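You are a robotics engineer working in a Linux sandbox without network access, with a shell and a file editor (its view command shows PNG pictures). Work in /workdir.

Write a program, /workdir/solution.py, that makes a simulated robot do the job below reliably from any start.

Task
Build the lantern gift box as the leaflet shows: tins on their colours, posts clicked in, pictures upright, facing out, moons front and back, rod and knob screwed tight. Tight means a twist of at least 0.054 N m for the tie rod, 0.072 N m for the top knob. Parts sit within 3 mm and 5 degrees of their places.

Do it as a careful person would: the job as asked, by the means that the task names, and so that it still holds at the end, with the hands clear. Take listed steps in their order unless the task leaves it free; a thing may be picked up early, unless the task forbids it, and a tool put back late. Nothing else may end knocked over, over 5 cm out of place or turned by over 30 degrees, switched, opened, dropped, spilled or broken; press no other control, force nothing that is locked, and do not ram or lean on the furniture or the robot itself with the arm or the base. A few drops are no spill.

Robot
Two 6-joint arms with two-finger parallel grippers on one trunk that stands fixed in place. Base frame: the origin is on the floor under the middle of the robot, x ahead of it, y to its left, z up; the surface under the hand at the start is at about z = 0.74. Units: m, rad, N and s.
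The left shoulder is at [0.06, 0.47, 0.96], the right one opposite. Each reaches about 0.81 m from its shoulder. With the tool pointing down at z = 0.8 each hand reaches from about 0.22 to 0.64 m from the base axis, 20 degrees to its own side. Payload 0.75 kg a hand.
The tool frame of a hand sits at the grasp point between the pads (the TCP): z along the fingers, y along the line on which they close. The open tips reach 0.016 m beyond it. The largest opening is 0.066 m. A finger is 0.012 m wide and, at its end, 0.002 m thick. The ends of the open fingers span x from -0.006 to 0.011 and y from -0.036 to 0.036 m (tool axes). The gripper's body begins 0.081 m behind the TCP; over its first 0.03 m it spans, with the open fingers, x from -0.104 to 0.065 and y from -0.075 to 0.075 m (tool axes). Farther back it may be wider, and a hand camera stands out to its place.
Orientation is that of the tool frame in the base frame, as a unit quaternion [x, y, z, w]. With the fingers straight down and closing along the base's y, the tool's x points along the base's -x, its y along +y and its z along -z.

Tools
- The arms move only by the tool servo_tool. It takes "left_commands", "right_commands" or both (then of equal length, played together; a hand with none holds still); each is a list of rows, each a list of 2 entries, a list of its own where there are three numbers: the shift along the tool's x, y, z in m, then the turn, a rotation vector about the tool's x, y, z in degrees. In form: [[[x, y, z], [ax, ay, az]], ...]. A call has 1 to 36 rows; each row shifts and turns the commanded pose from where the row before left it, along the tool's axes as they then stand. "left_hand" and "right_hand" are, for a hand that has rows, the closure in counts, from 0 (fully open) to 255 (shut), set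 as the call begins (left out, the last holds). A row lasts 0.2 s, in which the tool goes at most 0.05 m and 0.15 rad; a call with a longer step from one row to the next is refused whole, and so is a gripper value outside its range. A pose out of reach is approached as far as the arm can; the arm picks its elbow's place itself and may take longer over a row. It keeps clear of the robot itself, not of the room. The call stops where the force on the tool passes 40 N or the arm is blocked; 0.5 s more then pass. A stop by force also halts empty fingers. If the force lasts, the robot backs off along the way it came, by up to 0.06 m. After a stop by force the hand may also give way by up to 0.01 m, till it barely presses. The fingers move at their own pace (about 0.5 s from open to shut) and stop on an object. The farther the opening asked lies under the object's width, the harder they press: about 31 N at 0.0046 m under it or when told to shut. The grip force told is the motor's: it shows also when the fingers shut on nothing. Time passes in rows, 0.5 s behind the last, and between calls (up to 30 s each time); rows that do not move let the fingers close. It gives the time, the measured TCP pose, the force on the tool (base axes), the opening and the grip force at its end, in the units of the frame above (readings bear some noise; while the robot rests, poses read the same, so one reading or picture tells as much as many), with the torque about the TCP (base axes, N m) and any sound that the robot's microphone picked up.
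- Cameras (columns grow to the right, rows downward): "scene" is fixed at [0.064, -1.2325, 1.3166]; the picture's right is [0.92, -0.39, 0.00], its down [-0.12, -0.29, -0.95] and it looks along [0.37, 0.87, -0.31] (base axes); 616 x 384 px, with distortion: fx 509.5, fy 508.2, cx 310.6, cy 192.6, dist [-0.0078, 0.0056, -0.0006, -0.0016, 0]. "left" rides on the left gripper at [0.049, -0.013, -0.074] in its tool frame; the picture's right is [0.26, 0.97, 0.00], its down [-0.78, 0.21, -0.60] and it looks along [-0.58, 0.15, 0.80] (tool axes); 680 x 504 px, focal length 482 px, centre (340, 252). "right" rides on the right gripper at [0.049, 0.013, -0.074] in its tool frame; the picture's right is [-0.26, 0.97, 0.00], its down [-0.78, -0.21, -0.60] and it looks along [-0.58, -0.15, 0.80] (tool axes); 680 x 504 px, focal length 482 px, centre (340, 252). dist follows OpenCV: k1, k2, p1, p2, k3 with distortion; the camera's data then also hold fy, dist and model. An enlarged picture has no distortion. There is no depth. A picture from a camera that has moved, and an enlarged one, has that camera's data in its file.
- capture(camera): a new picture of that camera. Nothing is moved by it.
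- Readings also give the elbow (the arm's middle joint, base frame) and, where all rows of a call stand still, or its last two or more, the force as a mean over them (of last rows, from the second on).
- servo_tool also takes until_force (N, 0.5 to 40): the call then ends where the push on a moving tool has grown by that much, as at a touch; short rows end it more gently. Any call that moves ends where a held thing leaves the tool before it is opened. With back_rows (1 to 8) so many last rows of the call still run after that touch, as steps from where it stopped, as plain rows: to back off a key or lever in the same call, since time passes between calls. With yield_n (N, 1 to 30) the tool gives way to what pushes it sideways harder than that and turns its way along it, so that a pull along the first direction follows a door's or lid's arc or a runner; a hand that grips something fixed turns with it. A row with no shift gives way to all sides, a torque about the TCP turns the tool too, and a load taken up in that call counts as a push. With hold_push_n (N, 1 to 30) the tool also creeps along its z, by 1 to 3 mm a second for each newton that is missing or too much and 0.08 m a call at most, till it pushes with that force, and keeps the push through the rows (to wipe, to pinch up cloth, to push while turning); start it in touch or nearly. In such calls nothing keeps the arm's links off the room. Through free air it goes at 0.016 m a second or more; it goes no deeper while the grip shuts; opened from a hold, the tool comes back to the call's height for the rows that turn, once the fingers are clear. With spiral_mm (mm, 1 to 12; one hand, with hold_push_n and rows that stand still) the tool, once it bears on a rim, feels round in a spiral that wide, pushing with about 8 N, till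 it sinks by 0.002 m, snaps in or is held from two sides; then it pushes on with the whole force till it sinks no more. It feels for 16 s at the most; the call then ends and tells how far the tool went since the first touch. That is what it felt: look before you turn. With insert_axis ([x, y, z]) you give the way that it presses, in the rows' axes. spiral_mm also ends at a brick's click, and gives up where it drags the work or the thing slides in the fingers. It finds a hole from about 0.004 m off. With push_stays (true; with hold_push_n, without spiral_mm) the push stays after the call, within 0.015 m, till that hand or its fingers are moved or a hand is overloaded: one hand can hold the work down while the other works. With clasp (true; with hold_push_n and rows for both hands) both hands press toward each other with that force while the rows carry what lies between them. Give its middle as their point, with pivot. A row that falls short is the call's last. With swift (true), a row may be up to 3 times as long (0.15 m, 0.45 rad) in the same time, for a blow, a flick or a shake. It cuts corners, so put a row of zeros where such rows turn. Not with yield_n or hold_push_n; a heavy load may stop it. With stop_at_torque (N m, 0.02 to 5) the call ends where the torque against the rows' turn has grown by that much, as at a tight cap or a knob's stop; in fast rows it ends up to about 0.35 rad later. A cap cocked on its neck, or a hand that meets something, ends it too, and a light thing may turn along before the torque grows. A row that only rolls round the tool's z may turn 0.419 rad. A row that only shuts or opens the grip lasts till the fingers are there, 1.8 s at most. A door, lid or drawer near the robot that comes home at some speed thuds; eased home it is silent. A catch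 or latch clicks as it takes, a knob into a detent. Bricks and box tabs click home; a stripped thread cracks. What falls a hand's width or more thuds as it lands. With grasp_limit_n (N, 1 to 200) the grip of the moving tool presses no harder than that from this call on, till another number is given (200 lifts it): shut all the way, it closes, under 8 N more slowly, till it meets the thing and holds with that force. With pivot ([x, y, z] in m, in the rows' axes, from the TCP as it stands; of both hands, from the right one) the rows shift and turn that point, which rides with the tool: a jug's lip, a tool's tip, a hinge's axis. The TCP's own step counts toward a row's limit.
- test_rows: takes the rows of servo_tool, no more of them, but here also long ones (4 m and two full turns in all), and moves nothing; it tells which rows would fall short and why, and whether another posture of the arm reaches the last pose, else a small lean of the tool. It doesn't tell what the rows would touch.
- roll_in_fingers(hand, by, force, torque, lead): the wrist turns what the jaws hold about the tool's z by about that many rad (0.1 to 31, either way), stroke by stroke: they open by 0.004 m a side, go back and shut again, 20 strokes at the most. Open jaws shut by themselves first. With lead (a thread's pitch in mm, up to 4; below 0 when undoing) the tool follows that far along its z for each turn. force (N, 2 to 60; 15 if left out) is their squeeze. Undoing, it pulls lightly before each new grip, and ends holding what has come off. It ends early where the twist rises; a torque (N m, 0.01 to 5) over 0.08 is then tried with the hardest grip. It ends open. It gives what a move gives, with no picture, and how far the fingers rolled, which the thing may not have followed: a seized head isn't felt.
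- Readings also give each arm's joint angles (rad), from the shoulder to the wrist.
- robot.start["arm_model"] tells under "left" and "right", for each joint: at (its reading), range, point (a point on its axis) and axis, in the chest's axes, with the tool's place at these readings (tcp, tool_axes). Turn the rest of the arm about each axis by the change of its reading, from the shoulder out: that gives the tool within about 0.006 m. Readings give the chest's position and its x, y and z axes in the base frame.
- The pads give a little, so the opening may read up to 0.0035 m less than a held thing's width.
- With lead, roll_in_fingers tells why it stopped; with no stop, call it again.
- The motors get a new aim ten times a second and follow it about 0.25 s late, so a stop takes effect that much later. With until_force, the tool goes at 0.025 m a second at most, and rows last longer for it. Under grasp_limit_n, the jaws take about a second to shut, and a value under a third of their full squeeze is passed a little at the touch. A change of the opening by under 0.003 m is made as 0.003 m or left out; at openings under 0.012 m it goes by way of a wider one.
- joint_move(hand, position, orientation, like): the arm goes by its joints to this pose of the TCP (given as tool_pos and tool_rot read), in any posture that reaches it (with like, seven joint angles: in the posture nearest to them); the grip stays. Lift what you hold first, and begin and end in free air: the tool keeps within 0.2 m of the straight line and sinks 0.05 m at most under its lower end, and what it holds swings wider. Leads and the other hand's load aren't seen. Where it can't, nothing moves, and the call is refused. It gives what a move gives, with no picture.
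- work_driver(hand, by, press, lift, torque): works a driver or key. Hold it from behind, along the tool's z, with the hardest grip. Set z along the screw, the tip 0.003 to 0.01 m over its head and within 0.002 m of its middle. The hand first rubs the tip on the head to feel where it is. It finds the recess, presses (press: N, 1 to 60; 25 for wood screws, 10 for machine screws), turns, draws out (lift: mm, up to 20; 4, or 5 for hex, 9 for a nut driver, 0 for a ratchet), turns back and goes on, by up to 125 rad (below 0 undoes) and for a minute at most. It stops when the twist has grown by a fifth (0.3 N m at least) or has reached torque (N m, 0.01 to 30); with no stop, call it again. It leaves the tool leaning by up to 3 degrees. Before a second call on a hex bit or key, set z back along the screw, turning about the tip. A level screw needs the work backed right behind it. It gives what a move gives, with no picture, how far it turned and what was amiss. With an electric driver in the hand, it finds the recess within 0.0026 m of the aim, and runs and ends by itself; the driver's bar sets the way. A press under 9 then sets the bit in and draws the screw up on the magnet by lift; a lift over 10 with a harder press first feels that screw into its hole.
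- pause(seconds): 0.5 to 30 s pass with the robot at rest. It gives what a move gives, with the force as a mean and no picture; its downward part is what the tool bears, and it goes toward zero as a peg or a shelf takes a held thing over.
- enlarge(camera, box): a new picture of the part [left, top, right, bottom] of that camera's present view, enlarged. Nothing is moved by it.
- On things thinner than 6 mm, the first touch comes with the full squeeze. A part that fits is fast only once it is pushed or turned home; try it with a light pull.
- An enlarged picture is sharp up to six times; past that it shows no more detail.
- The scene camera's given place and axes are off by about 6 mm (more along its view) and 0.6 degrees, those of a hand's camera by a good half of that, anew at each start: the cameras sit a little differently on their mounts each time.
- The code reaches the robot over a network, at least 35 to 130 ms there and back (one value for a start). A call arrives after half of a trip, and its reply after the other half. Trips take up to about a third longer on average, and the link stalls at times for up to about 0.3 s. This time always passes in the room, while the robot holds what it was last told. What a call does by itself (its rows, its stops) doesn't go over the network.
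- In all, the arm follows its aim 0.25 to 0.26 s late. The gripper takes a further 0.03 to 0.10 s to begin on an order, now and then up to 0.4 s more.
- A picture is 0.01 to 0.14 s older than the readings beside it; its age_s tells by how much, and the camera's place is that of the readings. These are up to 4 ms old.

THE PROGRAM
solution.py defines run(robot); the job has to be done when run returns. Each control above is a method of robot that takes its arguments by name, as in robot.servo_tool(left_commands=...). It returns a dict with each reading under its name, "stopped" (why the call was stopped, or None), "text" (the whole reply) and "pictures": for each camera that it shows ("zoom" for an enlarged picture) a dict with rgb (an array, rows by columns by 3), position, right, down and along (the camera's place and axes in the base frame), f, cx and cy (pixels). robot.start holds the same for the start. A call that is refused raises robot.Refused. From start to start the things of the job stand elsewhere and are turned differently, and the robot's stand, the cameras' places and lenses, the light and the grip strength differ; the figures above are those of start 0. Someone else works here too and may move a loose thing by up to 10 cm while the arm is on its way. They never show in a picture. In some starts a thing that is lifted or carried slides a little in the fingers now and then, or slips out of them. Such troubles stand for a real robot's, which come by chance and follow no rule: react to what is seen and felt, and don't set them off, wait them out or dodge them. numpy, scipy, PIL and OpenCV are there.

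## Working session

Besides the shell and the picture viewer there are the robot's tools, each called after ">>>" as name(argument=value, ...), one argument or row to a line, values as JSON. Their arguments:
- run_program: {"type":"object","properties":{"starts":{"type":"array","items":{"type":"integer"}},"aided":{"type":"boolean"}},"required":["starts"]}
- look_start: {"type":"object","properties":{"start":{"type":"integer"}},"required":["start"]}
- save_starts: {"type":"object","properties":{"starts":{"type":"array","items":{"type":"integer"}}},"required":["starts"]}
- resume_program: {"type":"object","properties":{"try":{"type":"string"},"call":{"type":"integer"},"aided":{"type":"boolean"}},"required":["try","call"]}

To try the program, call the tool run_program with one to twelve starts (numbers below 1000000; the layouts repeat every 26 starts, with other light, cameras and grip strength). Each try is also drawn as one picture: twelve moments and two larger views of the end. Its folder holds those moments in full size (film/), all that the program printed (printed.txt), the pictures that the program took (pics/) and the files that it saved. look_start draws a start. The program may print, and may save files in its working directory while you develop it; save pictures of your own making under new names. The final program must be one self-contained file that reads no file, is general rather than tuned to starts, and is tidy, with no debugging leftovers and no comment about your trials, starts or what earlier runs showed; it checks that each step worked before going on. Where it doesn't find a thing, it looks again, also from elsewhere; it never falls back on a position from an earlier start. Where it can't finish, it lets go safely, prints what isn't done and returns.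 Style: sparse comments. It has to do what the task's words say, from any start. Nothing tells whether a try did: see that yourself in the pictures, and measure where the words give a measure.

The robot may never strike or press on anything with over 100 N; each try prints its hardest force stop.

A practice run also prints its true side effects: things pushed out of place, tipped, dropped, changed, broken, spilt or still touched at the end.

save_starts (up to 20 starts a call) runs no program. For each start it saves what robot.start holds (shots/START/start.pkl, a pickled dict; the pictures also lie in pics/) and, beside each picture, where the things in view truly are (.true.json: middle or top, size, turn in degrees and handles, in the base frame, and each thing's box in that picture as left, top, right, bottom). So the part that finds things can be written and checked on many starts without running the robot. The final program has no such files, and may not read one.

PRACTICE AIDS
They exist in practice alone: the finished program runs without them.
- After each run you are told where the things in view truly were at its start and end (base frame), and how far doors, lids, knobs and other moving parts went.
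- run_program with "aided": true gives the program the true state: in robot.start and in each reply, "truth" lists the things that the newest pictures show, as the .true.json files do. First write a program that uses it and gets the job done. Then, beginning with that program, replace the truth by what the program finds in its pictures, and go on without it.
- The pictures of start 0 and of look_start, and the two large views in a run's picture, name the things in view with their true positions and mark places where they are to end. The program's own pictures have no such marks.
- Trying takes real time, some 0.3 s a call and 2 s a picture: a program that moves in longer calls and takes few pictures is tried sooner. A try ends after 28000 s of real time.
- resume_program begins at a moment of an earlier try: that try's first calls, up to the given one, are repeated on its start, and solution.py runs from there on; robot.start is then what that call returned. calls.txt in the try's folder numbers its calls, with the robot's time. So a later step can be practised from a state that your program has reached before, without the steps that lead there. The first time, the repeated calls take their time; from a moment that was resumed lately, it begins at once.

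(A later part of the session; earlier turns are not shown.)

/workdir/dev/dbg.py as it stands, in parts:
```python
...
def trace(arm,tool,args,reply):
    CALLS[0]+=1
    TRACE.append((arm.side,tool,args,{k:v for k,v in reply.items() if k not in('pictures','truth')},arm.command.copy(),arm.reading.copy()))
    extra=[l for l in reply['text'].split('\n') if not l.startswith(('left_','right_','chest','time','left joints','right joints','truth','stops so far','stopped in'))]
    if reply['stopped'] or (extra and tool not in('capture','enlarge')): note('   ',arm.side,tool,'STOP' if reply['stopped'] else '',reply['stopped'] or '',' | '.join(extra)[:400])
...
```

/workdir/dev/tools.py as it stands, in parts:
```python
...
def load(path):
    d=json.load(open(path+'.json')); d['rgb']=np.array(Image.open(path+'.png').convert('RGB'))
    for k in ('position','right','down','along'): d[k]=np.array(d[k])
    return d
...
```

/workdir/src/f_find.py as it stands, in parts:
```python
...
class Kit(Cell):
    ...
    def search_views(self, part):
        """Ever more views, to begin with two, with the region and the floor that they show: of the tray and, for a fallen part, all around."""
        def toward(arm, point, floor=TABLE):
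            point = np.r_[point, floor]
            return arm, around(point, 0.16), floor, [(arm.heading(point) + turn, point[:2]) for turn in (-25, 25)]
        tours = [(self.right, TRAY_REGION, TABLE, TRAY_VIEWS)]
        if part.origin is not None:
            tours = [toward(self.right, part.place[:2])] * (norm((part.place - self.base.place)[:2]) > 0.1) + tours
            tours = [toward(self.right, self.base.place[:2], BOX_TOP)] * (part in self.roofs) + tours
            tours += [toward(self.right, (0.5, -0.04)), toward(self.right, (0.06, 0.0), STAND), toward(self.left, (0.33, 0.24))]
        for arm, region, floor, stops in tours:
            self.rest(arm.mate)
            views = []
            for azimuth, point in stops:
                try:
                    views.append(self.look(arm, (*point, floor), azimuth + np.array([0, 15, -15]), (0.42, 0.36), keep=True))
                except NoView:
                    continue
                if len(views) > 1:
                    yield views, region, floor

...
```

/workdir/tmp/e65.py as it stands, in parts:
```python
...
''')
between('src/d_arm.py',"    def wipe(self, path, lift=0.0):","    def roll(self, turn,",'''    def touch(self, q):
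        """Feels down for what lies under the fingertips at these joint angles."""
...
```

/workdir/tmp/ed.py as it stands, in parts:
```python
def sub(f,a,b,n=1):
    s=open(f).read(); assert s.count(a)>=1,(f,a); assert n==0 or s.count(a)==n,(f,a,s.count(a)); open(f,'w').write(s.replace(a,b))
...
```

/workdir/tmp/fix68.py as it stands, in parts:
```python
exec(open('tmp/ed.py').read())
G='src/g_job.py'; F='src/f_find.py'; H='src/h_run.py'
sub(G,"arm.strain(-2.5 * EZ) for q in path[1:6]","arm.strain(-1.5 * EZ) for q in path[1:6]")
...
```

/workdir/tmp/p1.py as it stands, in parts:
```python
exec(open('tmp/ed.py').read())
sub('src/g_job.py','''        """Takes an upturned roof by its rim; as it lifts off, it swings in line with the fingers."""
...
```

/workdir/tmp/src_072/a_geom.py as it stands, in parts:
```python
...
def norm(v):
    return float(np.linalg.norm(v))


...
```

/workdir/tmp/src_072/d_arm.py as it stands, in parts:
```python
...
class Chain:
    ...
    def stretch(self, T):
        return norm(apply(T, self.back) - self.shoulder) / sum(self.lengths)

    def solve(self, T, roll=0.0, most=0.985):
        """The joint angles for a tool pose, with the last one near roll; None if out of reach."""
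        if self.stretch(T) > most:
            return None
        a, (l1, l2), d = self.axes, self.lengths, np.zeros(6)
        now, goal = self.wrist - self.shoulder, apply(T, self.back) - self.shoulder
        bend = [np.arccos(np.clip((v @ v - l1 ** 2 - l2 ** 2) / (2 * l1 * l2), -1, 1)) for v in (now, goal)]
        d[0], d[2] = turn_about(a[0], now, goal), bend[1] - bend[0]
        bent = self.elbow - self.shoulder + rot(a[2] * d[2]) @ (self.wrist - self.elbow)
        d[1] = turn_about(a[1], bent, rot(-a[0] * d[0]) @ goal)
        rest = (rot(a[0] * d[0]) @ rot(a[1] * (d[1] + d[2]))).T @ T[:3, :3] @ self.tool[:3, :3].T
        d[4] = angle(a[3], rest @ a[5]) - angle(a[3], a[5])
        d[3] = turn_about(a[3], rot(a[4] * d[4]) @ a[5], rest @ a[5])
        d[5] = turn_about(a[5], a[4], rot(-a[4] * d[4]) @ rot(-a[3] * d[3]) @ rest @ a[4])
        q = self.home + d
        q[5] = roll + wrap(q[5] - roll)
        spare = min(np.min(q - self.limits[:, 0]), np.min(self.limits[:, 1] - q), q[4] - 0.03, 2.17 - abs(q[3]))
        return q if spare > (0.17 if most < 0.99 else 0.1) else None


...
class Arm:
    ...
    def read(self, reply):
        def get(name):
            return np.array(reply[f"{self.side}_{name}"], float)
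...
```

```bash
cd /workdir; for s in 151 152 153 154; do grep -B3 -A3 "robot's body" runs/072_start$s/log.txt | cut -c1-220; echo; done; cat > tmp/body.py <<'E'
import pickle,sys,glob,numpy as np
np.set_printoptions(precision=3,suppress=True,linewidth=220)
for f in sorted(glob.glob('runs/07[23]_start*/trace.pkl')+glob.glob('runs/06[1678]_start*/trace.pkl')):
    try: t=pickle.load(open(f,'rb'))
    except Exception as e: continue
    for i,x in enumerate(t):
        r=x[3]
        if "robot's body" in r.get('text',''):
            s=x[0]; o='left' if s=='right' else 'right'
            txt=r['text']; k=txt.find('(row')
            print(f[5:17],i,s,np.array(r[s+'_tool_pos']),np.array(r[s+'_joint angles']),np.array(r[s+'_elbow']),len(x[2][s+'_commands']),txt[k:k+8],txt[txt.find('short by'):][:30].strip())
E
python tmp/body.py | head -90
```

```text
[45] pinch 0.0162 [-2.37 -1.76  2.62]
[46] dragged None [ 6.21  7.63 -5.52] [-15.2    7.84   1.54] [0.37 0.74 1.13]
[47] dragged None [ 1.94 -7.93  0.55] [-10.96   7.     1.47] [0.45 0.6  1.15]
[48]     right servo_tool   right hand out of reach, approached as far as the arm can: row 1 (row 1: the arm would meet the robot's body; short by 0.005 m and 0.0 rad)
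[48] dragged out of reach [ 2.4 -8.8  1. ] [-11.05   6.69   1.4 ] [0.43 0.61 1.16]
[52]    viewpoint 0.95 False [[ 0.4   0.66 -0.63]
 [ 0.18 -0.19  0.95]]

[42]       settle 4 [-0.6   0.35 -1.76] [0.18 0.2  0.13]
[44]       settle 1 [ 0.98  0.   -0.27] [ 0.15 -0.07 -0.12]
[45] pinch 0.0167 [-7.76 -9.06  2.49]
[46]     right servo_tool   right hand out of reach, approached as far as the arm can: row 23 (row 23: the arm would meet the robot's body; short by 0.004 m and 0.0 rad)
[46] dragged out of reach [ 0.5 -5.9 -0.1] [-40.12  64.01   0.87] [-0.11  0.27  1.03]
[50]    viewpoint 0.95 False [[ 0.4   0.67 -0.62]
 [ 0.21 -0.25  0.95]]

[39]       settle 1 [0.04 0.68 1.26] [-0.2  -0.03  0.07]
[41]       settle 1 [-0.94  0.4  -0.68] [-0.14 -0.09 -0.18]
[42] pinch 0.0168 [1.1  1.72 5.48]
[43]     right servo_tool   right hand out of reach, approached as far as the arm can: row 30 (row 30: the arm would meet the robot's body; short by 0.008 m and 0.0 rad)
[43] dragged out of reach [ 5.3  7.7 -7.3] [-36.06 108.65   0.32] [-0.15  0.44  0.85]
[47]    viewpoint 0.95 False [[ 0.4   0.67 -0.63]
 [ 0.2  -0.29  0.95]]

[39]       settle 1 [ 0.39 -1.24  0.2 ] [ 0.33  0.06 -0.28]
[46]       settle 6 [-0.99 -0.49 -0.91] [-0.    0.2  -0.05]
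[47] pinch 0.0168 [-1.73 -1.85  3.04]
[48]     right servo_tool   right hand out of reach, approached as far as the arm can: row 21 (row 21: the arm would meet the robot's body; short by 0.004 m and 0.0 rad)
[48] dragged out of reach [ 2.2 -9.8  2.7] [-37.78  18.31   0.99] [ 0.29  0.52 -1.84]
[52]    viewpoint 0.95 False [[ 0.4   0.66 -0.63]
 [ 0.21 -0.2   0.95]]

061_start121 40 left [0.26  0.272 0.758] [ 0.784  0.305  0.     2.389 -0.012  0.428 -0.747] [0.164 0.366 1.228] 28 (row 26: short by 0.005 m and 0.0 rad)
061_start121 72 left [0.263 0.212 0.759] [ 0.908  0.384  0.     2.217 -0.014  0.511 -0.63 ] [0.163 0.338 1.216] 25 (row 23: short by 0.008 m and 0.0 rad)
061_start121 82 left [0.263 0.195 0.759] [ 0.941  0.414  0.     2.157 -0.016  0.546 -0.6  ] [0.163 0.328 1.211] 21 (row 19: short by 0.01 m and 0.0 rad)
r
061_start121 92 left [0.256 0.195 0.758] [ 0.955  0.41   0.     2.166 -0.017  0.552 -0.581] [0.161 0.328 1.211] 19 (row 17: short by 0.007 m and 0.0 rad)
061_start121 106 left [0.263 0.192 0.759] [ 0.946  0.417  0.     2.15  -0.023  0.55  -0.579] [0.163 0.327 1.21 ] 19 (row 17: short by 0.009 m and 0.0 rad)
061_start121 118 left [0.26  0.196 0.758] [ 0.944  0.414  0.     2.161 -0.014  0.552 -0.068] [0.163 0.328 1.211] 17 (row 15: short by 0.005 m and 0.0 rad)
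061_start121 130 left [0.259 0.193 0.758] [ 0.953  0.412  0.     2.164 -0.017  0.538 -0.056] [0.161 0.328 1.211] 16 (row 14: short by 0.004 m and 0.0 rad)
061_start121 141 left [0.26  0.174 0.758] [ 0.984  0.445  0.     2.094 -0.021  0.579 -0.023] [0.161 0.318 1.205] 13 (row 11: short by 0.006 m and 0.0 rad)
061_start121 151 left [0.259 0.174 0.758] [ 0.984  0.445  0.     2.094 -0.017  0.583 -0.03 ] [0.161 0.317 1.205] 13 (row 11: short by 0.004 m and 0.0 rad)
061_start121 162 left [0.259 0.175 0.758] [ 0.976  0.445  0.     2.094  0.     0.588 -0.045] [0.162 0.319 1.205] 12 (row 10: short by 0.004 m and 0.0 rad)
066_start100 25 right [ 0.284 -0.052  0.78 ] [ 1.288  0.628  0.     1.751 -0.806  0.75   1.892] [ 0.122 -0.254  1.168] 31 (row 24: short by 0.011 m and 0.0 rad)
066_start101 25 right [ 0.279 -0.105  0.779] [ 1.255  0.522  0.     1.967 -0.873  0.67   2.049] [ 0.122 -0.279  1.191] 36 (row 30: short by 0.005 m and 0.0 rad)
066_start102 24 right [ 0.294 -0.027  0.78 ] [ 1.29   0.712  0.     1.581 -0.738  0.855  1.744] [ 0.127 -0.238  1.148] 25 (row 21: short by 0.007 m and 0.017 rad
066_start103 23 right [ 0.285 -0.112  0.775] [ 1.26   0.532  0.     2.    -0.993  0.672  2.168] [ 0.122 -0.276  1.188] 36 (row 29: short by 0.009 m and 0.0 rad)
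066_start106 29 right [ 0.265 -0.011  0.78 ] [ 1.297  0.73   0.     1.48  -0.48   0.925  1.689] [ 0.126 -0.235  1.144] 3 (row 1:  short by 0.005 m and 0.0 rad)
066_start108 345 left [0.23  0.129 0.787] [0.922 0.346 0.    2.304 1.363 0.372 0.96 ] [0.155 0.344 1.222] 6 (row 3:  short by 0.005 m and 0.0 rad)
066_start108 346 left [0.229 0.129 0.786] [0.922 0.346 0.    2.304 1.365 0.372 0.96 ] [0.155 0.344 1.222] 3 (row 1:  short by 0.013 m and 0.017 rad
066_start108 355 left [0.241 0.162 0.775] [0.946 0.337 0.    2.257 0.496 0.361 1.796] [0.151 0.344 1.223] 7 (row 5:  short by 0.006 m and 0.0 rad)
066_start108 356 left [0.241 0.162 0.774] [0.946 0.34  0.    2.257 0.497 0.358 1.796] [0.151 0.343 1.223] 3 (row 1:  short by 0.006 m and 0.0 rad)
066_start109 23 right [ 0.299 -0.015  0.784] [ 1.361  0.782  0.     1.545 -1.016  0.965  2.04 ] [ 0.113 -0.222  1.131] 24 (row 20: short by 0.012 m and 0.0 rad)
067_start113 24 right [ 0.285 -0.015  0.778] [ 1.311  0.744  0.     1.52  -0.702  0.892  1.831] [ 0.124 -0.232  1.141] 23 (row 19: short by 0.009 m and 0.0 rad)
067_start115 25 right [ 0.278 -0.092  0.779] [ 1.267  0.536  0.     1.948 -0.904  0.649  2.026] [ 0.121 -0.275  1.187] 36 (row 28: short by 0.012 m and 0.0 rad)
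067_start119 27 right [ 0.265 -0.015  0.78 ] [ 1.279  0.709  0.     1.508 -0.433  0.894  1.567] [ 0.129 -0.24   1.149] 30 (row 28: short by 0.006 m and 0.0 rad)
067_start120 589 left [0.249 0.17  0.764] [ 1.012  0.415  0.     2.122 -0.01   0.557 -0.14 ] [0.153 0.321 1.21 ] 12 (row 2:  short by 0.0 m and 0.0 rad)
ri
067_start120 590 left [0.249 0.17  0.763] [ 1.012  0.417  0.     2.124 -0.01   0.555 -0.14 ] [0.153 0.321 1.21 ] 11 (row 1:  short by 0.004 m and 0.0 rad)
067_start120 600 left [0.25  0.169 0.76 ] [ 1.011  0.424  0.     2.128 -0.01   0.534 -0.138] [0.154 0.319 1.209] 12 (row 7:  short by 0.0 m and 0.0 rad)
ri
067_start122 482 left [0.255 0.29  0.757] [ 0.745  0.305  0.     2.402  0.     0.473 -1.117] [0.168 0.37  1.228] 36 (row 22: short by 0.003 m and 0.017 rad
067_start122 494 left [0.254 0.278 0.757] [ 0.778  0.319  0.     2.363  0.     0.511 -1.019] [0.167 0.364 1.226] 32 (row 8:  short by 0.002 m and 0.017 rad
067_start122 506 left [0.254 0.27  0.756] [ 0.799  0.333  0.     2.344  0.002  0.518 -0.929] [0.168 0.36  1.224] 28 (row 8:  short by 0.002 m and 0.017 rad
067_start122 519 left [0.255 0.259 0.756] [ 0.831  0.353  0.     2.306 -0.01   0.543 -0.798] [0.167 0.352 1.221] 24 (row 9:  short by 0.001 m and 0.0 rad)
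067_start123 25 right [ 0.268 -0.015  0.776] [ 1.271  0.731  0.     1.478 -0.417  0.92   1.559] [ 0.132 -0.236  1.144] 3 (row 1:  short by 0.006 m and 0.0 rad)
068_start127 25 right [ 0.282 -0.103  0.778] [ 1.248  0.527  0.     1.962 -0.883  0.658  2.051] [ 0.124 -0.278  1.189] 36 (row 30: short by 0.006 m and 0.0 rad)
068_start128 24 right [ 0.285 -0.023  0.779] [ 1.306  0.71   0.     1.585 -0.735  0.848  1.751] [ 0.123 -0.238  1.149] 24 (row 20: short by 0.007 m and 0.017 rad
068_start129 25 right [ 0.285 -0.114  0.775] [ 1.258  0.534  0.     2.002 -0.993  0.674  2.162] [ 0.123 -0.276  1.188] 36 (row 29: short by 0.009 m and 0.0 rad)
068_start132 28 right [ 0.269 -0.014  0.778] [ 1.29   0.73   0.     1.487 -0.483  0.92   1.689] [ 0.128 -0.235  1.144] 3 (row 1:  short by 0.008 m and 0.0 rad)
068_start134 29 right [ 0.271 -0.019  0.778] [ 1.271  0.724  0.     1.489 -0.445  0.925  1.618] [ 0.132 -0.237  1.145] 3 (row 1:  short by 0.004 m and 0.0 rad)
068_start135 24 right [ 0.303 -0.016  0.784] [ 1.354  0.778  0.     1.552 -1.025  0.958  2.046] [ 0.114 -0.223  1.132] 24 (row 20: short by 0.011 m and 0.0 rad)
072_start151 29 right [0.259 0.001 0.78 ] [ 1.304  0.73   0.     1.473 -0.45   0.885  1.674] [ 0.125 -0.234  1.144] 3 (row 1:  short by 0.005 m and 0.0 rad)
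072_start152 27 right [ 0.282 -0.051  0.78 ] [ 1.292  0.623  0.     1.763 -0.817  0.733  1.895] [ 0.122 -0.255  1.169] 31 (row 23: short by 0.004 m and 0.0 rad)
072_start153 24 right [ 0.28  -0.102  0.778] [ 1.251  0.524  0.     1.965 -0.873  0.656  2.044] [ 0.123 -0.279  1.19 ] 36 (row 30: short by 0.008 m and 0.0 rad)
072_start154 29 right [ 0.288 -0.021  0.78 ] [ 1.304  0.716  0.     1.574 -0.738  0.855  1.747] [ 0.124 -0.237  1.148] 25 (row 21: short by 0.004 m and 0.0 rad)
072_start155 23 right [ 0.283 -0.116  0.775] [ 1.26   0.527  0.     2.009 -0.986  0.675  2.161] [ 0.122 -0.277  1.189] 36 (row 29: short by 0.008 m and 0.0 rad)
072_start158 27 right [ 0.269 -0.014  0.778] [ 1.29   0.728  0.     1.491 -0.485  0.911  1.691] [ 0.128 -0.236  1.144] 3 (row 1:  short by 0.005 m and 0.0 rad)
072_start160 28 right [ 0.268 -0.014  0.777] [ 1.281  0.738  0.     1.468 -0.443  0.939  1.632] [ 0.13  -0.234  1.142] 3 (row 1:  short by 0.005 m and 0.0 rad)
073_start164 73 right [ 0.143 -0.502  0.962] [-0.525 -0.937  0.     2.59   0.068  1.513 -0.962] [-0.119 -0.366  1.186] 16 (row 8:  short by 0.006 m and 0.035 rad
073_start164 119 right [ 0.14  -0.505  0.964] [-0.483 -0.941  0.     2.585  0.03   1.524 -0.897] [-0.124 -0.374  1.185] 16 (row 8:  short by 0.009 m and 0.035 rad
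073_start164 125 right [ 0.134 -0.509  0.967] [-0.567 -0.963  0.     2.581  0.035  1.545 -0.922] [-0.119 -0.356  1.18 ] 18 (row 10: short by 0.014 m and 0.07 rad)
073_start165 24 right [ 0.284 -0.014  0.777] [ 1.311  0.74   0.     1.527 -0.703  0.881  1.833] [ 0.123 -0.232  1.142] 23 (row 19: short by 0.01 m and 0.0 rad)
r
073_start166 28 right [ 0.229 -0.04   0.777] [ 1.152  0.583  0.     1.735  0.161  0.695 -0.4  ] [ 0.147 -0.274  1.178] 25 (row 23: short by 0.006 m and 0.0 rad)
073_start166 102 right [ 0.129 -0.487  0.97 ] [-0.663 -0.92   0.     2.571  0.143  1.648 -1.023] [-0.1   -0.345  1.189] 17 (row 9:  short by 0.009 m and 0.07 rad)
073_start166 147 right [ 0.127 -0.494  0.972] [-0.737 -0.963  0.     2.573  0.133  1.642 -1.11 ] [-0.097 -0.327  1.18 ] 17 (row 9:  short by 0.004 m and 0.017 rad
073_start166 153 right [ 0.123 -0.492  0.974] [-0.677 -0.963  0.     2.562  0.112  1.663 -0.953] [-0.105 -0.337  1.18 ] 18 (row 10: short by 0.011 m and 0.105 rad
073_start166 196 right [ 0.126 -0.492  0.972] [-0.681 -0.962  0.     2.573  0.122  1.646 -1.047] [-0.105 -0.337  1.18 ] 17 (row 9:  short by 0.004 m and 0.035 rad
073_start167 28 right [ 0.264 -0.048  0.779] [ 1.267  0.611  0.     1.723 -0.529  0.74   1.686] [ 0.126 -0.259  1.172] 36 (row 33: short by 0.009 m and 0.0 rad)
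073_start168 81 right [ 0.143 -0.491  0.959] [-0.199 -0.888  0.     2.583 -0.021  1.532 -0.559] [-0.132 -0.431  1.195] 17 (row 8:  short by 0.019 m and 0.087 rad
073_start168 87 right [ 0.144 -0.514  0.959] [-0.529 -0.853  0.     2.573  0.021  1.499 -1.213] [-0.101 -0.376  1.202] 15 (row 8:  short by 0.011 m and 0.052 rad
073_start168 93 right [ 0.133 -0.506  0.966] [-0.361 -0.923  0.     2.573 -0.038  1.567 -0.698] [-0.13  -0.398  1.188] 18 (row 9:  short by 0.019 m and 0.087 rad
073_start168 98 right [ 0.071 -0.379  0.967] [ 1.923 -0.983  0.     2.601 -0.213  1.531  1.717] [ 0.135 -0.673  1.176] 20 (row 15: short by 0.007 m and 0.035 rad
073_start168 104 right [ 0.133 -0.501  0.967] [-0.332 -0.92   0.     2.569 -0.031  1.58  -0.654] [-0.132 -0.404  1.189] 18 (row 9:  short by 0.018 m and 0.087 rad
073_start170 77 right [ 0.126 -0.501  0.972] [-0.822 -0.949  0.     2.569  0.134  1.637 -1.279] [-0.082 -0.317  1.183] 18 (row 10: short by 0.003 m and 0.017 rad
073_start171 35 right [ 0.255 -0.003  0.786] [ 1.309  0.728  0.     1.445 -0.421  0.956  1.606] [ 0.123 -0.234  1.144] 3 (row 1:  short by 0.004 m and 0.0 rad)
073_start171 86 right [ 0.136 -0.48   0.963] [-0.522 -0.976  0.     2.604  0.145  1.585 -1.037] [-0.127 -0.363  1.177] 16 (row 9:  short by 0.008 m and 0.07 rad)
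073_start171 102 right [ 0.134 -0.485  0.969] [-0.642 -1.044  0.     2.602  0.162  1.592 -1.234] [-0.124 -0.333  1.162] 15 (row 10: short by 0.008 m and 0.122 rad
073_start171 147 right [ 0.061 -0.386  0.97 ] [ 1.89  -0.979  0.     2.581 -0.14   1.564  1.735] [ 0.128 -0.675  1.177] 21 (row 16: short by 0.004 m and 0.017 rad
073_start171 207 right [ 0.126 -0.501  0.967] [-0.689 -0.96   0.     2.583  0.089  1.607 -1.168] [-0.103 -0.335  1.181] 17 (row 10: short by 0.013 m and 0.105 rad
073_start171 213 right [ 0.138 -0.502  0.966] [-0.611 -0.92   0.     2.574  0.093  1.559 -1.206] [-0.106 -0.354  1.189] 15 (row 8:  short by 0.01 m and 0.052 rad)
073_start172 186 right [ 0.082 -0.401  0.991] [ 1.681 -1.093  0.     2.539 -0.15   1.653  1.504] [ 0.086 -0.708  1.151] 13 (row 7:  short by 0.024 m and 0.105 rad
073_start172 192 right [ 0.12  -0.487  0.985] [-0.698 -1.089  0.     2.555  0.127  1.689 -0.932] [-0.123 -0.317  1.152] 19 (row 11: short by 0.005 m and 0.035 rad
073_start172 198 right [ 0.129 -0.518  0.971] [-1.084 -1.     0.     2.588  0.192  1.576 -1.747] [-0.043 -0.275  1.172] 15 (row 10: short by 0.005 m and 0.035 rad
073_start172 204 right [ 0.126 -0.504  0.972] [-0.918 -1.051  0.     2.594  0.159  1.611 -1.408] [-0.08  -0.287  1.161] 16 (row 10: short by 0.004 m and 0.035 rad
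073_start174 23 right [ 0.291 -0.013  0.78 ] [ 1.337  0.77   0.     1.504 -0.82   0.942  1.93 ] [ 0.118 -0.225  1.134] 24 (row 20: short by 0.009 m and 0.0 rad)
073_start174 126 right [ 0.122 -0.475  0.972] [-0.464 -0.995  0.     2.581  0.119  1.672 -0.686] [-0.136 -0.372  1.173] 18 (row 10: short by 0.009 m and 0.087 rad
073_start174 131 right [ 0.085 -0.387  0.971] [ 1.656 -0.981  0.     2.58  -0.159  1.56   1.541] [ 0.078 -0.685  1.176] 20 (row 15: short by 0.007 m and 0.035 rad
073_start174 137 right [ 0.128 -0.486  0.967] [-0.553 -0.991  0.     2.592  0.108  1.618 -0.965] [-0.126 -0.355  1.174] 16 (row 9:  short by 0.004 m and 0.035 rad
```

```bash
cd /workdir; python - <<'E'
exec(open('tmp/ed.py').read())
sub('src/d_arm.py','''None if out of reach."""
        if self.stretch(T) > most:''','''None if out of reach or too near the shoulder."""
        if self.stretch(T) > most or norm((T[:3, 3] - self.shoulder)[:2]) < 0.15:''',1)
sub('src/f_find.py','''azimuth + np.array([0, 15, -15]), (0.42, 0.36), keep=True))''','''azimuth + np.array([0, 15, -15]), (0.42, 0.36), (10, 0, 25, 40, -15), keep=True))''',1)
E
python build.py dev/aided.py dev/full.py; (python dev/dry.py 3 > tmp/d3.txt 2>&1 &) ; python dev/dry.py 6 > tmp/d6.txt 2>&1; sleep 8; tail -n 4 tmp/d3.txt tmp/d6.txt | cut -c1-200; grep -c RETRY tmp/d3.txt tmp/d6.txt
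```

```text
==> tmp/d3.txt <==

==> tmp/d6.txt <==
6 done 21 820 33
tmp/d3.txt:0
tmp/d6.txt:0
```

```bash
cd /workdir; sleep 5; tail -n 4 tmp/d3.txt | cut -c1-200; cat dev/dry.py | tail -30
```

```text
    b=g('lantern base')[0]; job.base.T=level(*b['centre'][:2],.742,b['yaw']*DEG)
    posts=np.array([t['centre'] for t in g('corner post')]+[g('tie rod')[0]['centre']]); yaw=(g('tie rod')[0]['yaw']+90)*DEG
    c=np.array(g('tie rod')[0]['centre'])-rot(EZ*yaw)@(0,.104,0)
    job.rack.T=level(c[0],c[1],.74,yaw)
    for r in job.roofs:
        b=g(r.name)[0]; r.T=level(*b['centre'][:2],.749,b['yaw']*DEG)
    job.things=[job.base,job.rack,job.rod]+job.tins+job.posts+job.panels+job.roofs
    job.tins=job.tins[::-1]; job.moons=[job.panels[1],job.panels[3]]
    w=np.array(square(WELL,DECK-WELL_DEPTH))*MM; job.wells=w[[3,2,1,0]]; job.front=unit((job.wells[0]+job.wells[1])*[1,1,0])
    rng=np.random.default_rng(robot.n)
    job.knob.T=frame((job.roofs[0].place[0]-.14,job.roofs[0].place[1]-.11,.749))
def discover(job,arm,body,yaws,region,hidden=()):
    job.rest(arm.mate); m=middle_of(region,.05)
    job.look(arm,m,arm.heading(m)+np.array([0,15,-15,35,-35]),(.42,.37,.3),(0,10,20),[*hidden,*job.family(body)])
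    if job.done<2: layout(job,job.left.robot)
Kit.discover=discover
def survey(job):
    layout(job,job.left.robot); job.rest(job.right)
Kit.survey_rack=survey
Kit.orient_base=lambda s:None
Kit.find_roofs=lambda s,r:next(s.search_views(r[0]))
Kit.find_knob=lambda s:s.things.append(s.knob)
if __name__=='__main__':
  for n in map(int,sys.argv[1:]):
    r=Mock(n); t=time.time(); job=Lantern(r); N=[]
    def note(*a):
        if a[0]=='RETRY' or (os.environ.get('V') and any(k in str(a[0]) for k in os.environ['V'].split(','))): print('  ',job.done,*a,flush=True)
    try: job.build(); print(n,'done',job.done,round(r.time),round(time.time()-t),flush=True)
    except Exception as e:
        print(n,'FAIL',job.done,repr(e),[f'{f.name}:{f.lineno}' for f in traceback.extract_tb(e.__traceback__)][-5:],flush=True)
```

```bash
cd /workdir; sleep 10; cat tmp/d3.txt; ps aux | grep dry.py | head -3; timeout 200 python dev/dry.py 3
```

```text
3 done 21 791 53
agent    20430  0.0  0.0   4320  2676 ?        S    09:35   0:00 grep dry.py
3 done 21 791 52
```

>>> run_program(
  starts=[175,176,177,178,179,180,181,182,183,184,185,186],
  aided=false,
)

```text
start 175: the program ran to its end; ended at 1777 s after 877 calls; force stops 0; side effects: none; picture: runs/074_start175/film.png
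truly, at the start (base frame, m): lantern base middle [0.53, -0.021, 0.76], turned -73.0 degrees; tea tin middle [0.451, 0.224, 0.799], turned -93.0 degrees; tea tin middle [0.459, 0.359, 0.799], turned -93.0 degrees; tea tin middle [0.447, 0.156, 0.799], turned -93.0 degrees; tea tin middle [0.455, 0.291, 0.799], turned -93.0 degrees; moon panel middle [0.612, 0.316, 0.815], turned -93.0 degrees; blossom panel middle [0.604, 0.18, 0.815], turned -93.0 degrees; moon panel middle [0.675, 0.312, 0.815], turned -93.0 degrees; blossom panel middle [0.666, 0.176, 0.815], turned -93.0 degrees; large roof middle [0.64, -0.245, 0.775], turned -90.0 degrees; small roof middle [0.47, -0.203, 0.766], turned -90.0 degrees; corner post middle [0.531, 0.305, 0.825], turned -93.0 degrees; corner post middle [0.528, 0.253, 0.825], turned -93.0 degrees; corner post middle [0.525, 0.201, 0.825], turned -93.0 degrees; corner post middle [0.522, 0.149, 0.825], turned -93.0 degrees; tie rod middle [0.534, 0.357, 0.852], turned -93.0 degrees
truly, at the end (base frame, m): lantern base middle [0.276, 0.006, 0.76], turned -92.0 degrees; blossom panel middle [0.274, -0.06, 0.836], turned -2.0 degrees; moon panel middle [0.21, 0.009, 0.836], turned -92.0 degrees; blossom panel middle [0.277, 0.073, 0.836], turned 178.0 degrees; large roof middle [0.276, 0.006, 0.92], turned -2.0 degrees; small roof middle [0.276, 0.005, 0.958], turned -2.0 degrees; corner post middle [0.207, -0.058, 0.83], turned 89.0 degrees; corner post middle [0.339, -0.062, 0.83], turned 89.0 degrees; corner post middle [0.212, 0.074, 0.83], turned -92.0 degrees; corner post middle [0.344, 0.07, 0.83], turned -92.0 degrees; top knob middle [0.275, 0.006, 0.994], turned 20.0 degrees; lantern parts stand middle [0.556, 0.254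, 0.753], turned -93.0 degrees

start 176: the program ran to its end; ended at 1710 s after 870 calls; force stops 0; side effects: none; picture: runs/074_start176/film.png
truly, at the start (base frame, m): lantern base middle [0.492, -0.057, 0.76], turned -67.0 degrees; tea tin middle [0.455, 0.176, 0.799], turned -90.0 degrees; tea tin middle [0.455, 0.312, 0.799], turned -90.0 degrees; tea tin middle [0.455, 0.108, 0.799], turned -90.0 degrees; tea tin middle [0.455, 0.244, 0.799], turned -90.0 degrees; moon panel middle [0.61, 0.278, 0.815], turned -90.0 degrees; blossom panel middle [0.61, 0.142, 0.815], turned -90.0 degrees; moon panel middle [0.673, 0.278, 0.815], turned -90.0 degrees; blossom panel middle [0.673, 0.142, 0.815], turned -90.0 degrees; large roof middle [0.64, -0.295, 0.775], turned -90.0 degrees; small roof middle [0.47, -0.253, 0.766], turned -90.0 degrees; corner post middle [0.53, 0.262, 0.825], turned -90.0 degrees; corner post middle [0.53, 0.21, 0.825], turned -90.0 degrees; corner post middle [0.53, 0.158, 0.825], turned -90.0 degrees; corner post middle [0.53, 0.106, 0.825], turned -90.0 degrees; tie rod middle [0.53, 0.314, 0.852], turned -90.0 degrees
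truly, at the end (base frame, m): lantern base middle [0.282, 0.003, 0.76], turned -90.0 degrees; blossom panel middle [0.282, -0.063, 0.836], turned 0.0 degrees; blossom panel middle [0.282, 0.069, 0.836], turned -180.0 degrees; large roof middle [0.281, 0.003, 0.92], turned 1.0 degrees; small roof middle [0.282, 0.002, 0.958], turned 1.0 degrees; corner post middle [0.216, -0.064, 0.83], turned 91.0 degrees; corner post middle [0.348, -0.063, 0.83], turned -89.0 degrees; corner post middle [0.347, 0.069, 0.83], turned -89.0 degrees; top knob middle [0.282, 0.003, 0.994], turned -7.0 degrees; roof board middle [0.574, -0.295, 0.747], turned -90.0 degrees; orange t-shirt middle [0.471, 0.668, 0.776], its own corners (two of the hem, then the upper outer ends) [[0.475, 0.589, 0.745], [0.467, 0.661, 0.745], [0.569, 0.717, 0.745], [0.394, 0.613, 0.745]], the middle of its top edge [0.493, 0.752, 0.749], 20% lying open

start 177: the program ran to its end; ended at 2029 s after 1057 calls; force stops 0; side effects: none; picture: runs/074_start177/film.png
truly, at the start (base frame, m): lantern base middle [0.534, -0.019, 0.76], turned 15.0 degrees; tea tin middle [0.443, 0.227, 0.799], turned -93.0 degrees; tea tin middle [0.45, 0.363, 0.799], turned -93.0 degrees; tea tin middle [0.439, 0.159, 0.799], turned -93.0 degrees; tea tin middle [0.446, 0.295, 0.799], turned -93.0 degrees; moon panel middle [0.603, 0.32, 0.815], turned -93.0 degrees; blossom panel middle [0.595, 0.185, 0.815], turned -93.0 degrees; moon panel middle [0.666, 0.317, 0.815], turned -93.0 degrees; blossom panel middle [0.658, 0.181, 0.815], turned -93.0 degrees; large roof middle [0.64, -0.245, 0.775], turned -90.0 degrees; small roof middle [0.428, -0.222, 0.766], turned -124.0 degrees; corner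 post middle [0.522, 0.309, 0.825], turned -93.0 degrees; corner post middle [0.519, 0.257, 0.825], turned -93.0 degrees; corner post middle [0.516, 0.205, 0.825], turned -93.0 degrees; corner post middle [0.514, 0.153, 0.825], turned -93.0 degrees; tie rod middle [0.525, 0.361, 0.852], turned -93.0 degrees
truly, at the end (base frame, m): lantern base middle [0.281, 0.001, 0.76], turned -1.0 degrees; moon panel middle [0.28, -0.065, 0.836], turned -1.0 degrees; moon panel middle [0.283, 0.068, 0.836], turned 179.0 degrees; large roof middle [0.281, 0.001, 0.92], turned -1.0 degrees; small roof middle [0.28, 0.001, 0.958], turned -91.0 degrees; corner post middle [0.214, -0.064, 0.83], turned 89.0 degrees; corner post middle [0.346, -0.066, 0.83], turned 89.0 degrees; corner post middle [0.217, 0.068, 0.83], turned -91.0 degrees; corner post middle [0.349, 0.066, 0.83], turned -91.0 degrees; top knob middle [0.281, 0.001, 0.994], turned 79.0 degrees; lantern parts stand middle [0.547, 0.26, 0.753], turned -90.0 degrees

start 178: the program ran to its end; ended at 1804 s after 947 calls; force stops 0; side effects: none; picture: runs/074_start178/film.png
truly, at the start (base frame, m): lantern base middle [0.572, -0.053, 0.76], turned -93.0 degrees; tea tin middle [0.472, 0.164, 0.799], turned -90.0 degrees; tea tin middle [0.473, 0.3, 0.799], turned -90.0 degrees; tea tin middle [0.471, 0.096, 0.799], turned -90.0 degrees; tea tin middle [0.472, 0.232, 0.799], turned -90.0 degrees; moon panel middle [0.628, 0.265, 0.815], turned -90.0 degrees; blossom panel middle [0.627, 0.129, 0.815], turned -90.0 degrees; moon panel middle [0.69, 0.265, 0.815], turned -90.0 degrees; blossom panel middle [0.69, 0.129, 0.815], turned -90.0 degrees; large roof middle [0.622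, -0.364, 0.775], turned -12.0 degrees; small roof middle [0.431, -0.3, 0.766], turned -97.0 degrees; corner post middle [0.548, 0.25, 0.825], turned -90.0 degrees; corner post middle [0.547, 0.198, 0.825], turned -90.0 degrees; corner post middle [0.547, 0.146, 0.825], turned -90.0 degrees; corner post middle [0.546, 0.094, 0.825], turned -90.0 degrees; tie rod middle [0.548, 0.302, 0.852], turned -90.0 degrees
truly, at the end (base frame, m): lantern base middle [0.28, 0.005, 0.76], turned -90.0 degrees; blossom panel middle [0.279, 0.072, 0.836], turned -180.0 degrees; large roof middle [0.28, 0.005, 0.92], turned 90.0 degrees; small roof middle [0.279, 0.005, 0.958], turned 0.0 degrees; corner post middle [0.215, -0.061, 0.83], turned 91.0 degrees; corner post middle [0.214, 0.071, 0.83], turned -89.0 degrees; corner post middle [0.346, 0.072, 0.83], turned -179.0 degrees; top knob middle [0.28, 0.005, 0.994], turned 64.0 degrees; roof board middle [0.575, -0.295, 0.747], turned -90.0 degrees

start 179: the program ran to its end; ended at 1872 s after 983 calls; force stops 0; side effects: none; picture: runs/074_start179/film.png
truly, at the start (base frame, m): lantern base middle [0.627, -0.129, 0.76], turned 173.0 degrees; tea tin middle [0.455, 0.126, 0.799], turned -90.0 degrees; tea tin middle [0.455, 0.262, 0.799], turned -90.0 degrees; tea tin middle [0.455, 0.058, 0.799], turned -90.0 degrees; tea tin middle [0.455, 0.194, 0.799], turned -90.0 degrees; moon panel middle [0.61, 0.228, 0.815], turned -90.0 degrees; blossom panel middle [0.61, 0.092, 0.815], turned -90.0 degrees; moon panel middle [0.673, 0.228, 0.815], turned -90.0 degrees; blossom panel middle [0.673, 0.092, 0.815], turned -90.0 degrees; large roof middle [0.64, -0.345, 0.775], turned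 -90.0 degrees; small roof middle [0.47, -0.303, 0.766], turned -90.0 degrees; corner post middle [0.53, 0.212, 0.825], turned -90.0 degrees; corner post middle [0.53, 0.16, 0.825], turned -90.0 degrees; corner post middle [0.53, 0.108, 0.825], turned -90.0 degrees; corner post middle [0.53, 0.056, 0.825], turned -90.0 degrees; tie rod middle [0.53, 0.264, 0.852], turned -90.0 degrees
truly, at the end (base frame, m): lantern base middle [0.284, 0.001, 0.76], turned 178.0 degrees; moon panel middle [0.282, -0.064, 0.836], turned -2.0 degrees; moon panel middle [0.287, 0.068, 0.836], turned 178.0 degrees; large roof middle [0.284, 0.002, 0.92], turned -2.0 degrees; small roof middle [0.284, 0.002, 0.958], turned -2.0 degrees; corner post middle [0.216, -0.062, 0.83], turned 89.0 degrees; corner post middle [0.348, -0.067, 0.83], turned 179.0 degrees; corner post middle [0.352, 0.065, 0.83], turned 177.0 degrees; orange t-shirt middle [0.471, 0.618, 0.776], its own corners (two of the hem, then the upper outer ends) [[0.475, 0.539, 0.745], [0.467, 0.611, 0.745], [0.569, 0.667, 0.745], [0.394, 0.563, 0.745]], the middle of its top edge [0.493, 0.702, 0.749], 20% lying open; garment tub middle [0.48, 0.615, 0.782], turned 0.0 degrees; roof board middle [0.575, -0.345, 0.747], turned -90.0 degrees

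start 180: the program ran to its end; ended at 1784 s after 925 calls; force stops 0; side effects: none; picture: runs/074_start180/film.png
truly, at the start (base frame, m): lantern base middle [0.518, -0.015, 0.76], turned -179.0 degrees; tea tin middle [0.457, 0.209, 0.799], turned -84.0 degrees; tea tin middle [0.443, 0.344, 0.799], turned -84.0 degrees; tea tin middle [0.464, 0.142, 0.799], turned -84.0 degrees; tea tin middle [0.45, 0.277, 0.799], turned -84.0 degrees; moon panel middle [0.601, 0.326, 0.815], turned -84.0 degrees; blossom panel middle [0.615, 0.191, 0.815], turned -84.0 degrees; moon panel middle [0.664, 0.333, 0.815], turned -84.0 degrees; blossom panel middle [0.677, 0.197, 0.815], turned -84.0 degrees; large roof middle [0.627, -0.274, 0.775], turned -95.0 degrees; small roof middle [0.438, -0.198, 0.766], turned -141.0 degrees; corner post middle [0.523, 0.302, 0.825], turned -84.0 degrees; corner post middle [0.528, 0.251, 0.825], turned -84.0 degrees; corner post middle [0.534, 0.199, 0.825], turned -84.0 degrees; corner post middle [0.539, 0.147, 0.825], turned -84.0 degrees; tie rod middle [0.518, 0.354, 0.852], turned -84.0 degrees
truly, at the end (base frame, m): lantern base middle [0.279, 0.003, 0.76], turned 180.0 degrees; moon panel middle [0.28, 0.069, 0.836], turned 180.0 degrees; blossom panel middle [0.213, 0.003, 0.836], turned -90.0 degrees; large roof middle [0.279, 0.003, 0.92], turned 0.0 degrees; small roof middle [0.279, 0.003, 0.958], turned -90.0 degrees; corner post middle [0.213, -0.063, 0.83], turned 90.0 degrees; corner post middle [0.214, 0.069, 0.83], turned -89.0 degrees; corner post middle [0.346, 0.069, 0.83], turned -90.0 degrees; top knob middle [0.279, 0.003, 0.994], turned -35.0 degrees; lantern parts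 stand middle [0.546, 0.251, 0.753], turned -77.0 degrees; roof board middle [0.561, -0.269, 0.747], turned -95.0 degrees

start 181: the program ran to its end; ended at 1790 s after 959 calls; force stops 0; side effects: none; picture: runs/074_start181/film.png
truly, at the start (base frame, m): lantern base middle [0.621, -0.116, 0.76], turned -13.0 degrees; tea tin middle [0.456, 0.126, 0.799], turned -89.0 degrees; tea tin middle [0.454, 0.262, 0.799], turned -89.0 degrees; tea tin middle [0.456, 0.058, 0.799], turned -89.0 degrees; tea tin middle [0.455, 0.194, 0.799], turned -89.0 degrees; moon panel middle [0.61, 0.23, 0.815], turned -89.0 degrees; blossom panel middle [0.611, 0.094, 0.815], turned -89.0 degrees; moon panel middle [0.672, 0.231, 0.815], turned -89.0 degrees; blossom panel middle [0.674, 0.095, 0.815], turned -89.0 degrees; large roof middle [0.64, -0.345, 0.775], turned -90.0 degrees; small roof middle [0.43, -0.325, 0.766], turned 100.0 degrees; corner post middle [0.53, 0.213, 0.825], turned -89.0 degrees; corner post middle [0.53, 0.161, 0.825], turned -89.0 degrees; corner post middle [0.531, 0.109, 0.825], turned -89.0 degrees; corner post middle [0.531, 0.057, 0.825], turned -89.0 degrees; tie rod middle [0.529, 0.265, 0.852], turned -89.0 degrees
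truly, at the end (base frame, m): lantern base middle [0.283, 0.007, 0.76], turned -2.0 degrees; moon panel middle [0.282, -0.059, 0.836], turned -2.0 degrees; moon panel middle [0.286, 0.073, 0.836], turned 178.0 degrees; blossom panel middle [0.218, 0.009, 0.836], turned -92.0 degrees; large roof middle [0.284, 0.006, 0.92], turned -1.0 degrees; small roof middle [0.284, 0.006, 0.958], turned 179.0 degrees; corner post middle [0.215, -0.057, 0.83], turned 88.0 degrees; corner post middle [0.347, -0.061, 0.83], turned -91.0 degrees; corner post middle [0.219, 0.075, 0.83], turned -92.0 degrees; corner post middle [0.351, 0.071, 0.83], turned 177.0 degrees; top knob middle [0.283, 0.007, 0.994], turned 148.0 degrees; garment tub middle [0.48, 0.615, 0.782], turned 0.0 degrees; roof board middle [0.575, -0.345, 0.747], turned -90.0 degrees

start 182: the program ran to its end; ended at 1861 s after 996 calls; force stops 0; side effects: none; picture: runs/074_start182/film.png
truly, at the start (base frame, m): lantern base middle [0.548, -0.011, 0.76], turned -102.0 degrees; tea tin middle [0.447, 0.213, 0.799], turned -90.0 degrees; tea tin middle [0.447, 0.349, 0.799], turned -90.0 degrees; tea tin middle [0.447, 0.145, 0.799], turned -90.0 degrees; tea tin middle [0.447, 0.281, 0.799], turned -90.0 degrees; moon panel middle [0.602, 0.316, 0.815], turned -90.0 degrees; blossom panel middle [0.602, 0.18, 0.815], turned -90.0 degrees; moon panel middle [0.665, 0.316, 0.815], turned -90.0 degrees; blossom panel middle [0.665, 0.18, 0.815], turned -90.0 degrees; large roof middle [0.635, -0.305, 0.775], turned -91.0 degrees; small roof middle [0.428, -0.205, 0.766], turned 127.0 degrees; corner post middle [0.522, 0.3, 0.825], turned -90.0 degrees; corner post middle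 [0.522, 0.248, 0.825], turned -90.0 degrees; corner post middle [0.522, 0.196, 0.825], turned -90.0 degrees; corner post middle [0.522, 0.144, 0.825], turned -90.0 degrees; tie rod middle [0.522, 0.352, 0.852], turned -90.0 degrees
truly, at the end (base frame, m): lantern base middle [0.283, 0.0, 0.76], turned -91.0 degrees; blossom panel middle [0.282, -0.065, 0.836], turned -1.0 degrees; moon panel middle [0.216, 0.002, 0.836], turned -91.0 degrees; blossom panel middle [0.284, 0.067, 0.836], turned 179.0 degrees; large roof middle [0.282, 0.001, 0.92], turned -1.0 degrees; small roof middle [0.282, 0.0, 0.958], turned 179.0 degrees; corner post middle [0.216, -0.064, 0.83], turned 89.0 degrees; corner post middle [0.348, -0.067, 0.83], turned 89.0 degrees; corner post middle [0.218, 0.068, 0.83], turned -91.0 degrees; corner post middle [0.35, 0.065, 0.83], turned -91.0 degrees; top knob middle [0.283, 0.001, 0.994], turned -23.0 degrees; lantern parts stand middle [0.549, 0.249, 0.753], turned -89.0 degrees

start 183: the program ran to its end; ended at 1765 s after 886 calls; force stops 0; side effects: none; picture: runs/074_start183/film.png
truly, at the start (base frame, m): lantern base middle [0.52, -0.028, 0.76], turned -99.0 degrees; tea tin middle [0.462, 0.219, 0.799], turned -88.0 degrees; tea tin middle [0.457, 0.355, 0.799], turned -88.0 degrees; tea tin middle [0.465, 0.151, 0.799], turned -88.0 degrees; tea tin middle [0.46, 0.287, 0.799], turned -88.0 degrees; moon panel middle [0.613, 0.327, 0.815], turned -88.0 degrees; blossom panel middle [0.619, 0.192, 0.815], turned -88.0 degrees; moon panel middle [0.676, 0.33, 0.815], turned -88.0 degrees; blossom panel middle [0.681, 0.194, 0.815], turned -88.0 degrees; large roof middle [0.624, -0.258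, 0.775], turned -91.0 degrees; small roof middle [0.454, -0.204, 0.766], turned -7.0 degrees; corner post middle [0.534, 0.308, 0.825], turned -88.0 degrees; corner post middle [0.536, 0.256, 0.825], turned -88.0 degrees; corner post middle [0.538, 0.204, 0.825], turned -88.0 degrees; corner post middle [0.54, 0.152, 0.825], turned -88.0 degrees; tie rod middle [0.532, 0.36, 0.852], turned -88.0 degrees
truly, at the end (base frame, m): lantern base middle [0.279, 0.001, 0.76], turned -91.0 degrees; blossom panel middle [0.281, 0.067, 0.836], turned 179.0 degrees; large roof middle [0.278, 0.0, 0.92], turned -1.0 degrees; small roof middle [0.278, 0.001, 0.958], turned 89.0 degrees; corner post middle [0.214, 0.068, 0.83], turned -91.0 degrees; corner post middle [0.346, 0.066, 0.83], turned -91.0 degrees; top knob middle [0.279, 0.001, 0.994], turned -28.0 degrees; lantern parts stand middle [0.567, 0.261, 0.753], turned -87.0 degrees; roof board middle [0.557, -0.258, 0.747], turned -91.0 degrees

start 184: the program ran to its end; ended at 2002 s after 1045 calls; force stops 0; side effects: none; picture: runs/074_start184/film.png
truly, at the start (base frame, m): lantern base middle [0.49, -0.017, 0.76], turned 10.0 degrees; tea tin middle [0.465, 0.228, 0.799], turned -85.0 degrees; tea tin middle [0.452, 0.364, 0.799], turned -85.0 degrees; tea tin middle [0.471, 0.161, 0.799], turned -85.0 degrees; tea tin middle [0.458, 0.296, 0.799], turned -85.0 degrees; moon panel middle [0.609, 0.344, 0.815], turned -85.0 degrees; blossom panel middle [0.622, 0.209, 0.815], turned -85.0 degrees; moon panel middle [0.672, 0.35, 0.815], turned -85.0 degrees; blossom panel middle [0.685, 0.215, 0.815], turned -85.0 degrees; large roof middle [0.64, -0.245, 0.775], turned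 -90.0 degrees; small roof middle [0.448, -0.253, 0.766], turned 6.0 degrees; corner post middle [0.531, 0.321, 0.825], turned -85.0 degrees; corner post middle [0.536, 0.269, 0.825], turned -85.0 degrees; corner post middle [0.541, 0.217, 0.825], turned -85.0 degrees; corner post middle [0.546, 0.166, 0.825], turned -85.0 degrees; tie rod middle [0.526, 0.373, 0.852], turned -85.0 degrees
truly, at the end (base frame, m): lantern base middle [0.274, 0.003, 0.76], turned 0.0 degrees; moon panel middle [0.274, 0.069, 0.836], turned 180.0 degrees; large roof middle [0.274, 0.003, 0.92], turned 0.0 degrees; small roof middle [0.274, 0.003, 0.958], turned 90.0 degrees; corner post middle [0.208, -0.063, 0.83], turned 90.0 degrees; corner post middle [0.208, 0.069, 0.83], turned -90.0 degrees; corner post middle [0.34, 0.068, 0.83], turned -90.0 degrees; top knob middle [0.274, 0.003, 0.994], turned 118.0 degrees; lantern parts stand middle [0.563, 0.271, 0.753], turned -84.0 degrees

start 185: the program ran to its end; ended at 1801 s after 950 calls; force stops 0; side effects: none; picture: runs/074_start185/film.png
truly, at the start (base frame, m): lantern base middle [0.481, -0.016, 0.76], turned 88.0 degrees; tea tin middle [0.452, 0.211, 0.799], turned -90.0 degrees; tea tin middle [0.453, 0.347, 0.799], turned -90.0 degrees; tea tin middle [0.452, 0.143, 0.799], turned -90.0 degrees; tea tin middle [0.452, 0.279, 0.799], turned -90.0 degrees; moon panel middle [0.608, 0.312, 0.815], turned -90.0 degrees; blossom panel middle [0.607, 0.176, 0.815], turned -90.0 degrees; moon panel middle [0.67, 0.312, 0.815], turned -90.0 degrees; blossom panel middle [0.67, 0.176, 0.815], turned -90.0 degrees; large roof middle [0.63, -0.24, 0.775], turned -89.0 degrees; small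 roof middle [0.459, -0.203, 0.766], turned -89.0 degrees; corner post middle [0.528, 0.296, 0.825], turned -90.0 degrees; corner post middle [0.527, 0.244, 0.825], turned -90.0 degrees; corner post middle [0.527, 0.192, 0.825], turned -90.0 degrees; corner post middle [0.527, 0.14, 0.825], turned -90.0 degrees; tie rod middle [0.528, 0.348, 0.852], turned -90.0 degrees
truly, at the end (base frame, m): lantern base middle [0.29, 0.002, 0.76], turned 87.0 degrees; blossom panel middle [0.286, -0.063, 0.836], turned -3.0 degrees; blossom panel middle [0.293, 0.068, 0.836], turned 177.0 degrees; large roof middle [0.29, 0.002, 0.92], turned -3.0 degrees; small roof middle [0.289, 0.003, 0.958], turned -3.0 degrees; corner post middle [0.221, -0.06, 0.83], turned 87.0 degrees; corner post middle [0.352, -0.067, 0.83], turned 87.0 degrees; corner post middle [0.228, 0.072, 0.83], turned -93.0 degrees; corner post middle [0.36, 0.064, 0.83], turned -93.0 degrees; top knob middle [0.29, 0.003, 0.994], turned 112.0 degrees; lantern parts stand middle [0.556, 0.244, 0.753], turned -90.0 degrees

start 186: the program ran to its end; ended at 1875 s after 980 calls; force stops 0; side effects: none; picture: runs/074_start186/film.png
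truly, at the start (base frame, m): lantern base middle [0.49, -0.005, 0.76], turned -169.0 degrees; tea tin middle [0.445, 0.22, 0.799], turned -87.0 degrees; tea tin middle [0.437, 0.356, 0.799], turned -87.0 degrees; tea tin middle [0.449, 0.152, 0.799], turned -87.0 degrees; tea tin middle [0.441, 0.288, 0.799], turned -87.0 degrees; moon panel middle [0.594, 0.331, 0.815], turned -87.0 degrees; blossom panel middle [0.602, 0.195, 0.815], turned -87.0 degrees; moon panel middle [0.657, 0.334, 0.815], turned -87.0 degrees; blossom panel middle [0.665, 0.198, 0.815], turned -87.0 degrees; large roof middle [0.632, -0.246, 0.775], turned -91.0 degrees; small roof middle [0.444, -0.188, 0.766], turned -79.0 degrees; corner post middle [0.515, 0.31, 0.825], turned -87.0 degrees; corner post middle [0.518, 0.258, 0.825], turned -87.0 degrees; corner post middle [0.521, 0.206, 0.825], turned -87.0 degrees; corner post middle [0.524, 0.154, 0.825], turned -87.0 degrees; tie rod middle [0.512, 0.362, 0.852], turned -87.0 degrees
truly, at the end (base frame, m): lantern base middle [0.281, 0.001, 0.76], turned -178.0 degrees; moon panel middle [0.282, -0.065, 0.836], turned 2.0 degrees; moon panel middle [0.279, 0.066, 0.836], turned -178.0 degrees; blossom panel middle [0.215, -0.001, 0.836], turned -88.0 degrees; large roof middle [0.281, 0.001, 0.92], turned 2.0 degrees; small roof middle [0.282, 0.002, 0.958], turned 1.0 degrees; corner post middle [0.217, -0.067, 0.83], turned 92.0 degrees; corner post middle [0.349, -0.063, 0.83], turned -88.0 degrees; corner post middle [0.213, 0.065, 0.83], turned -88.0 degrees; corner post middle [0.345, 0.069, 0.83], turned -89.0 degrees; top knob middle [0.281, 0.001, 0.994], turned 35.0 degrees; lantern parts stand middle [0.542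, 0.254, 0.753], turned -80.0 degrees
```

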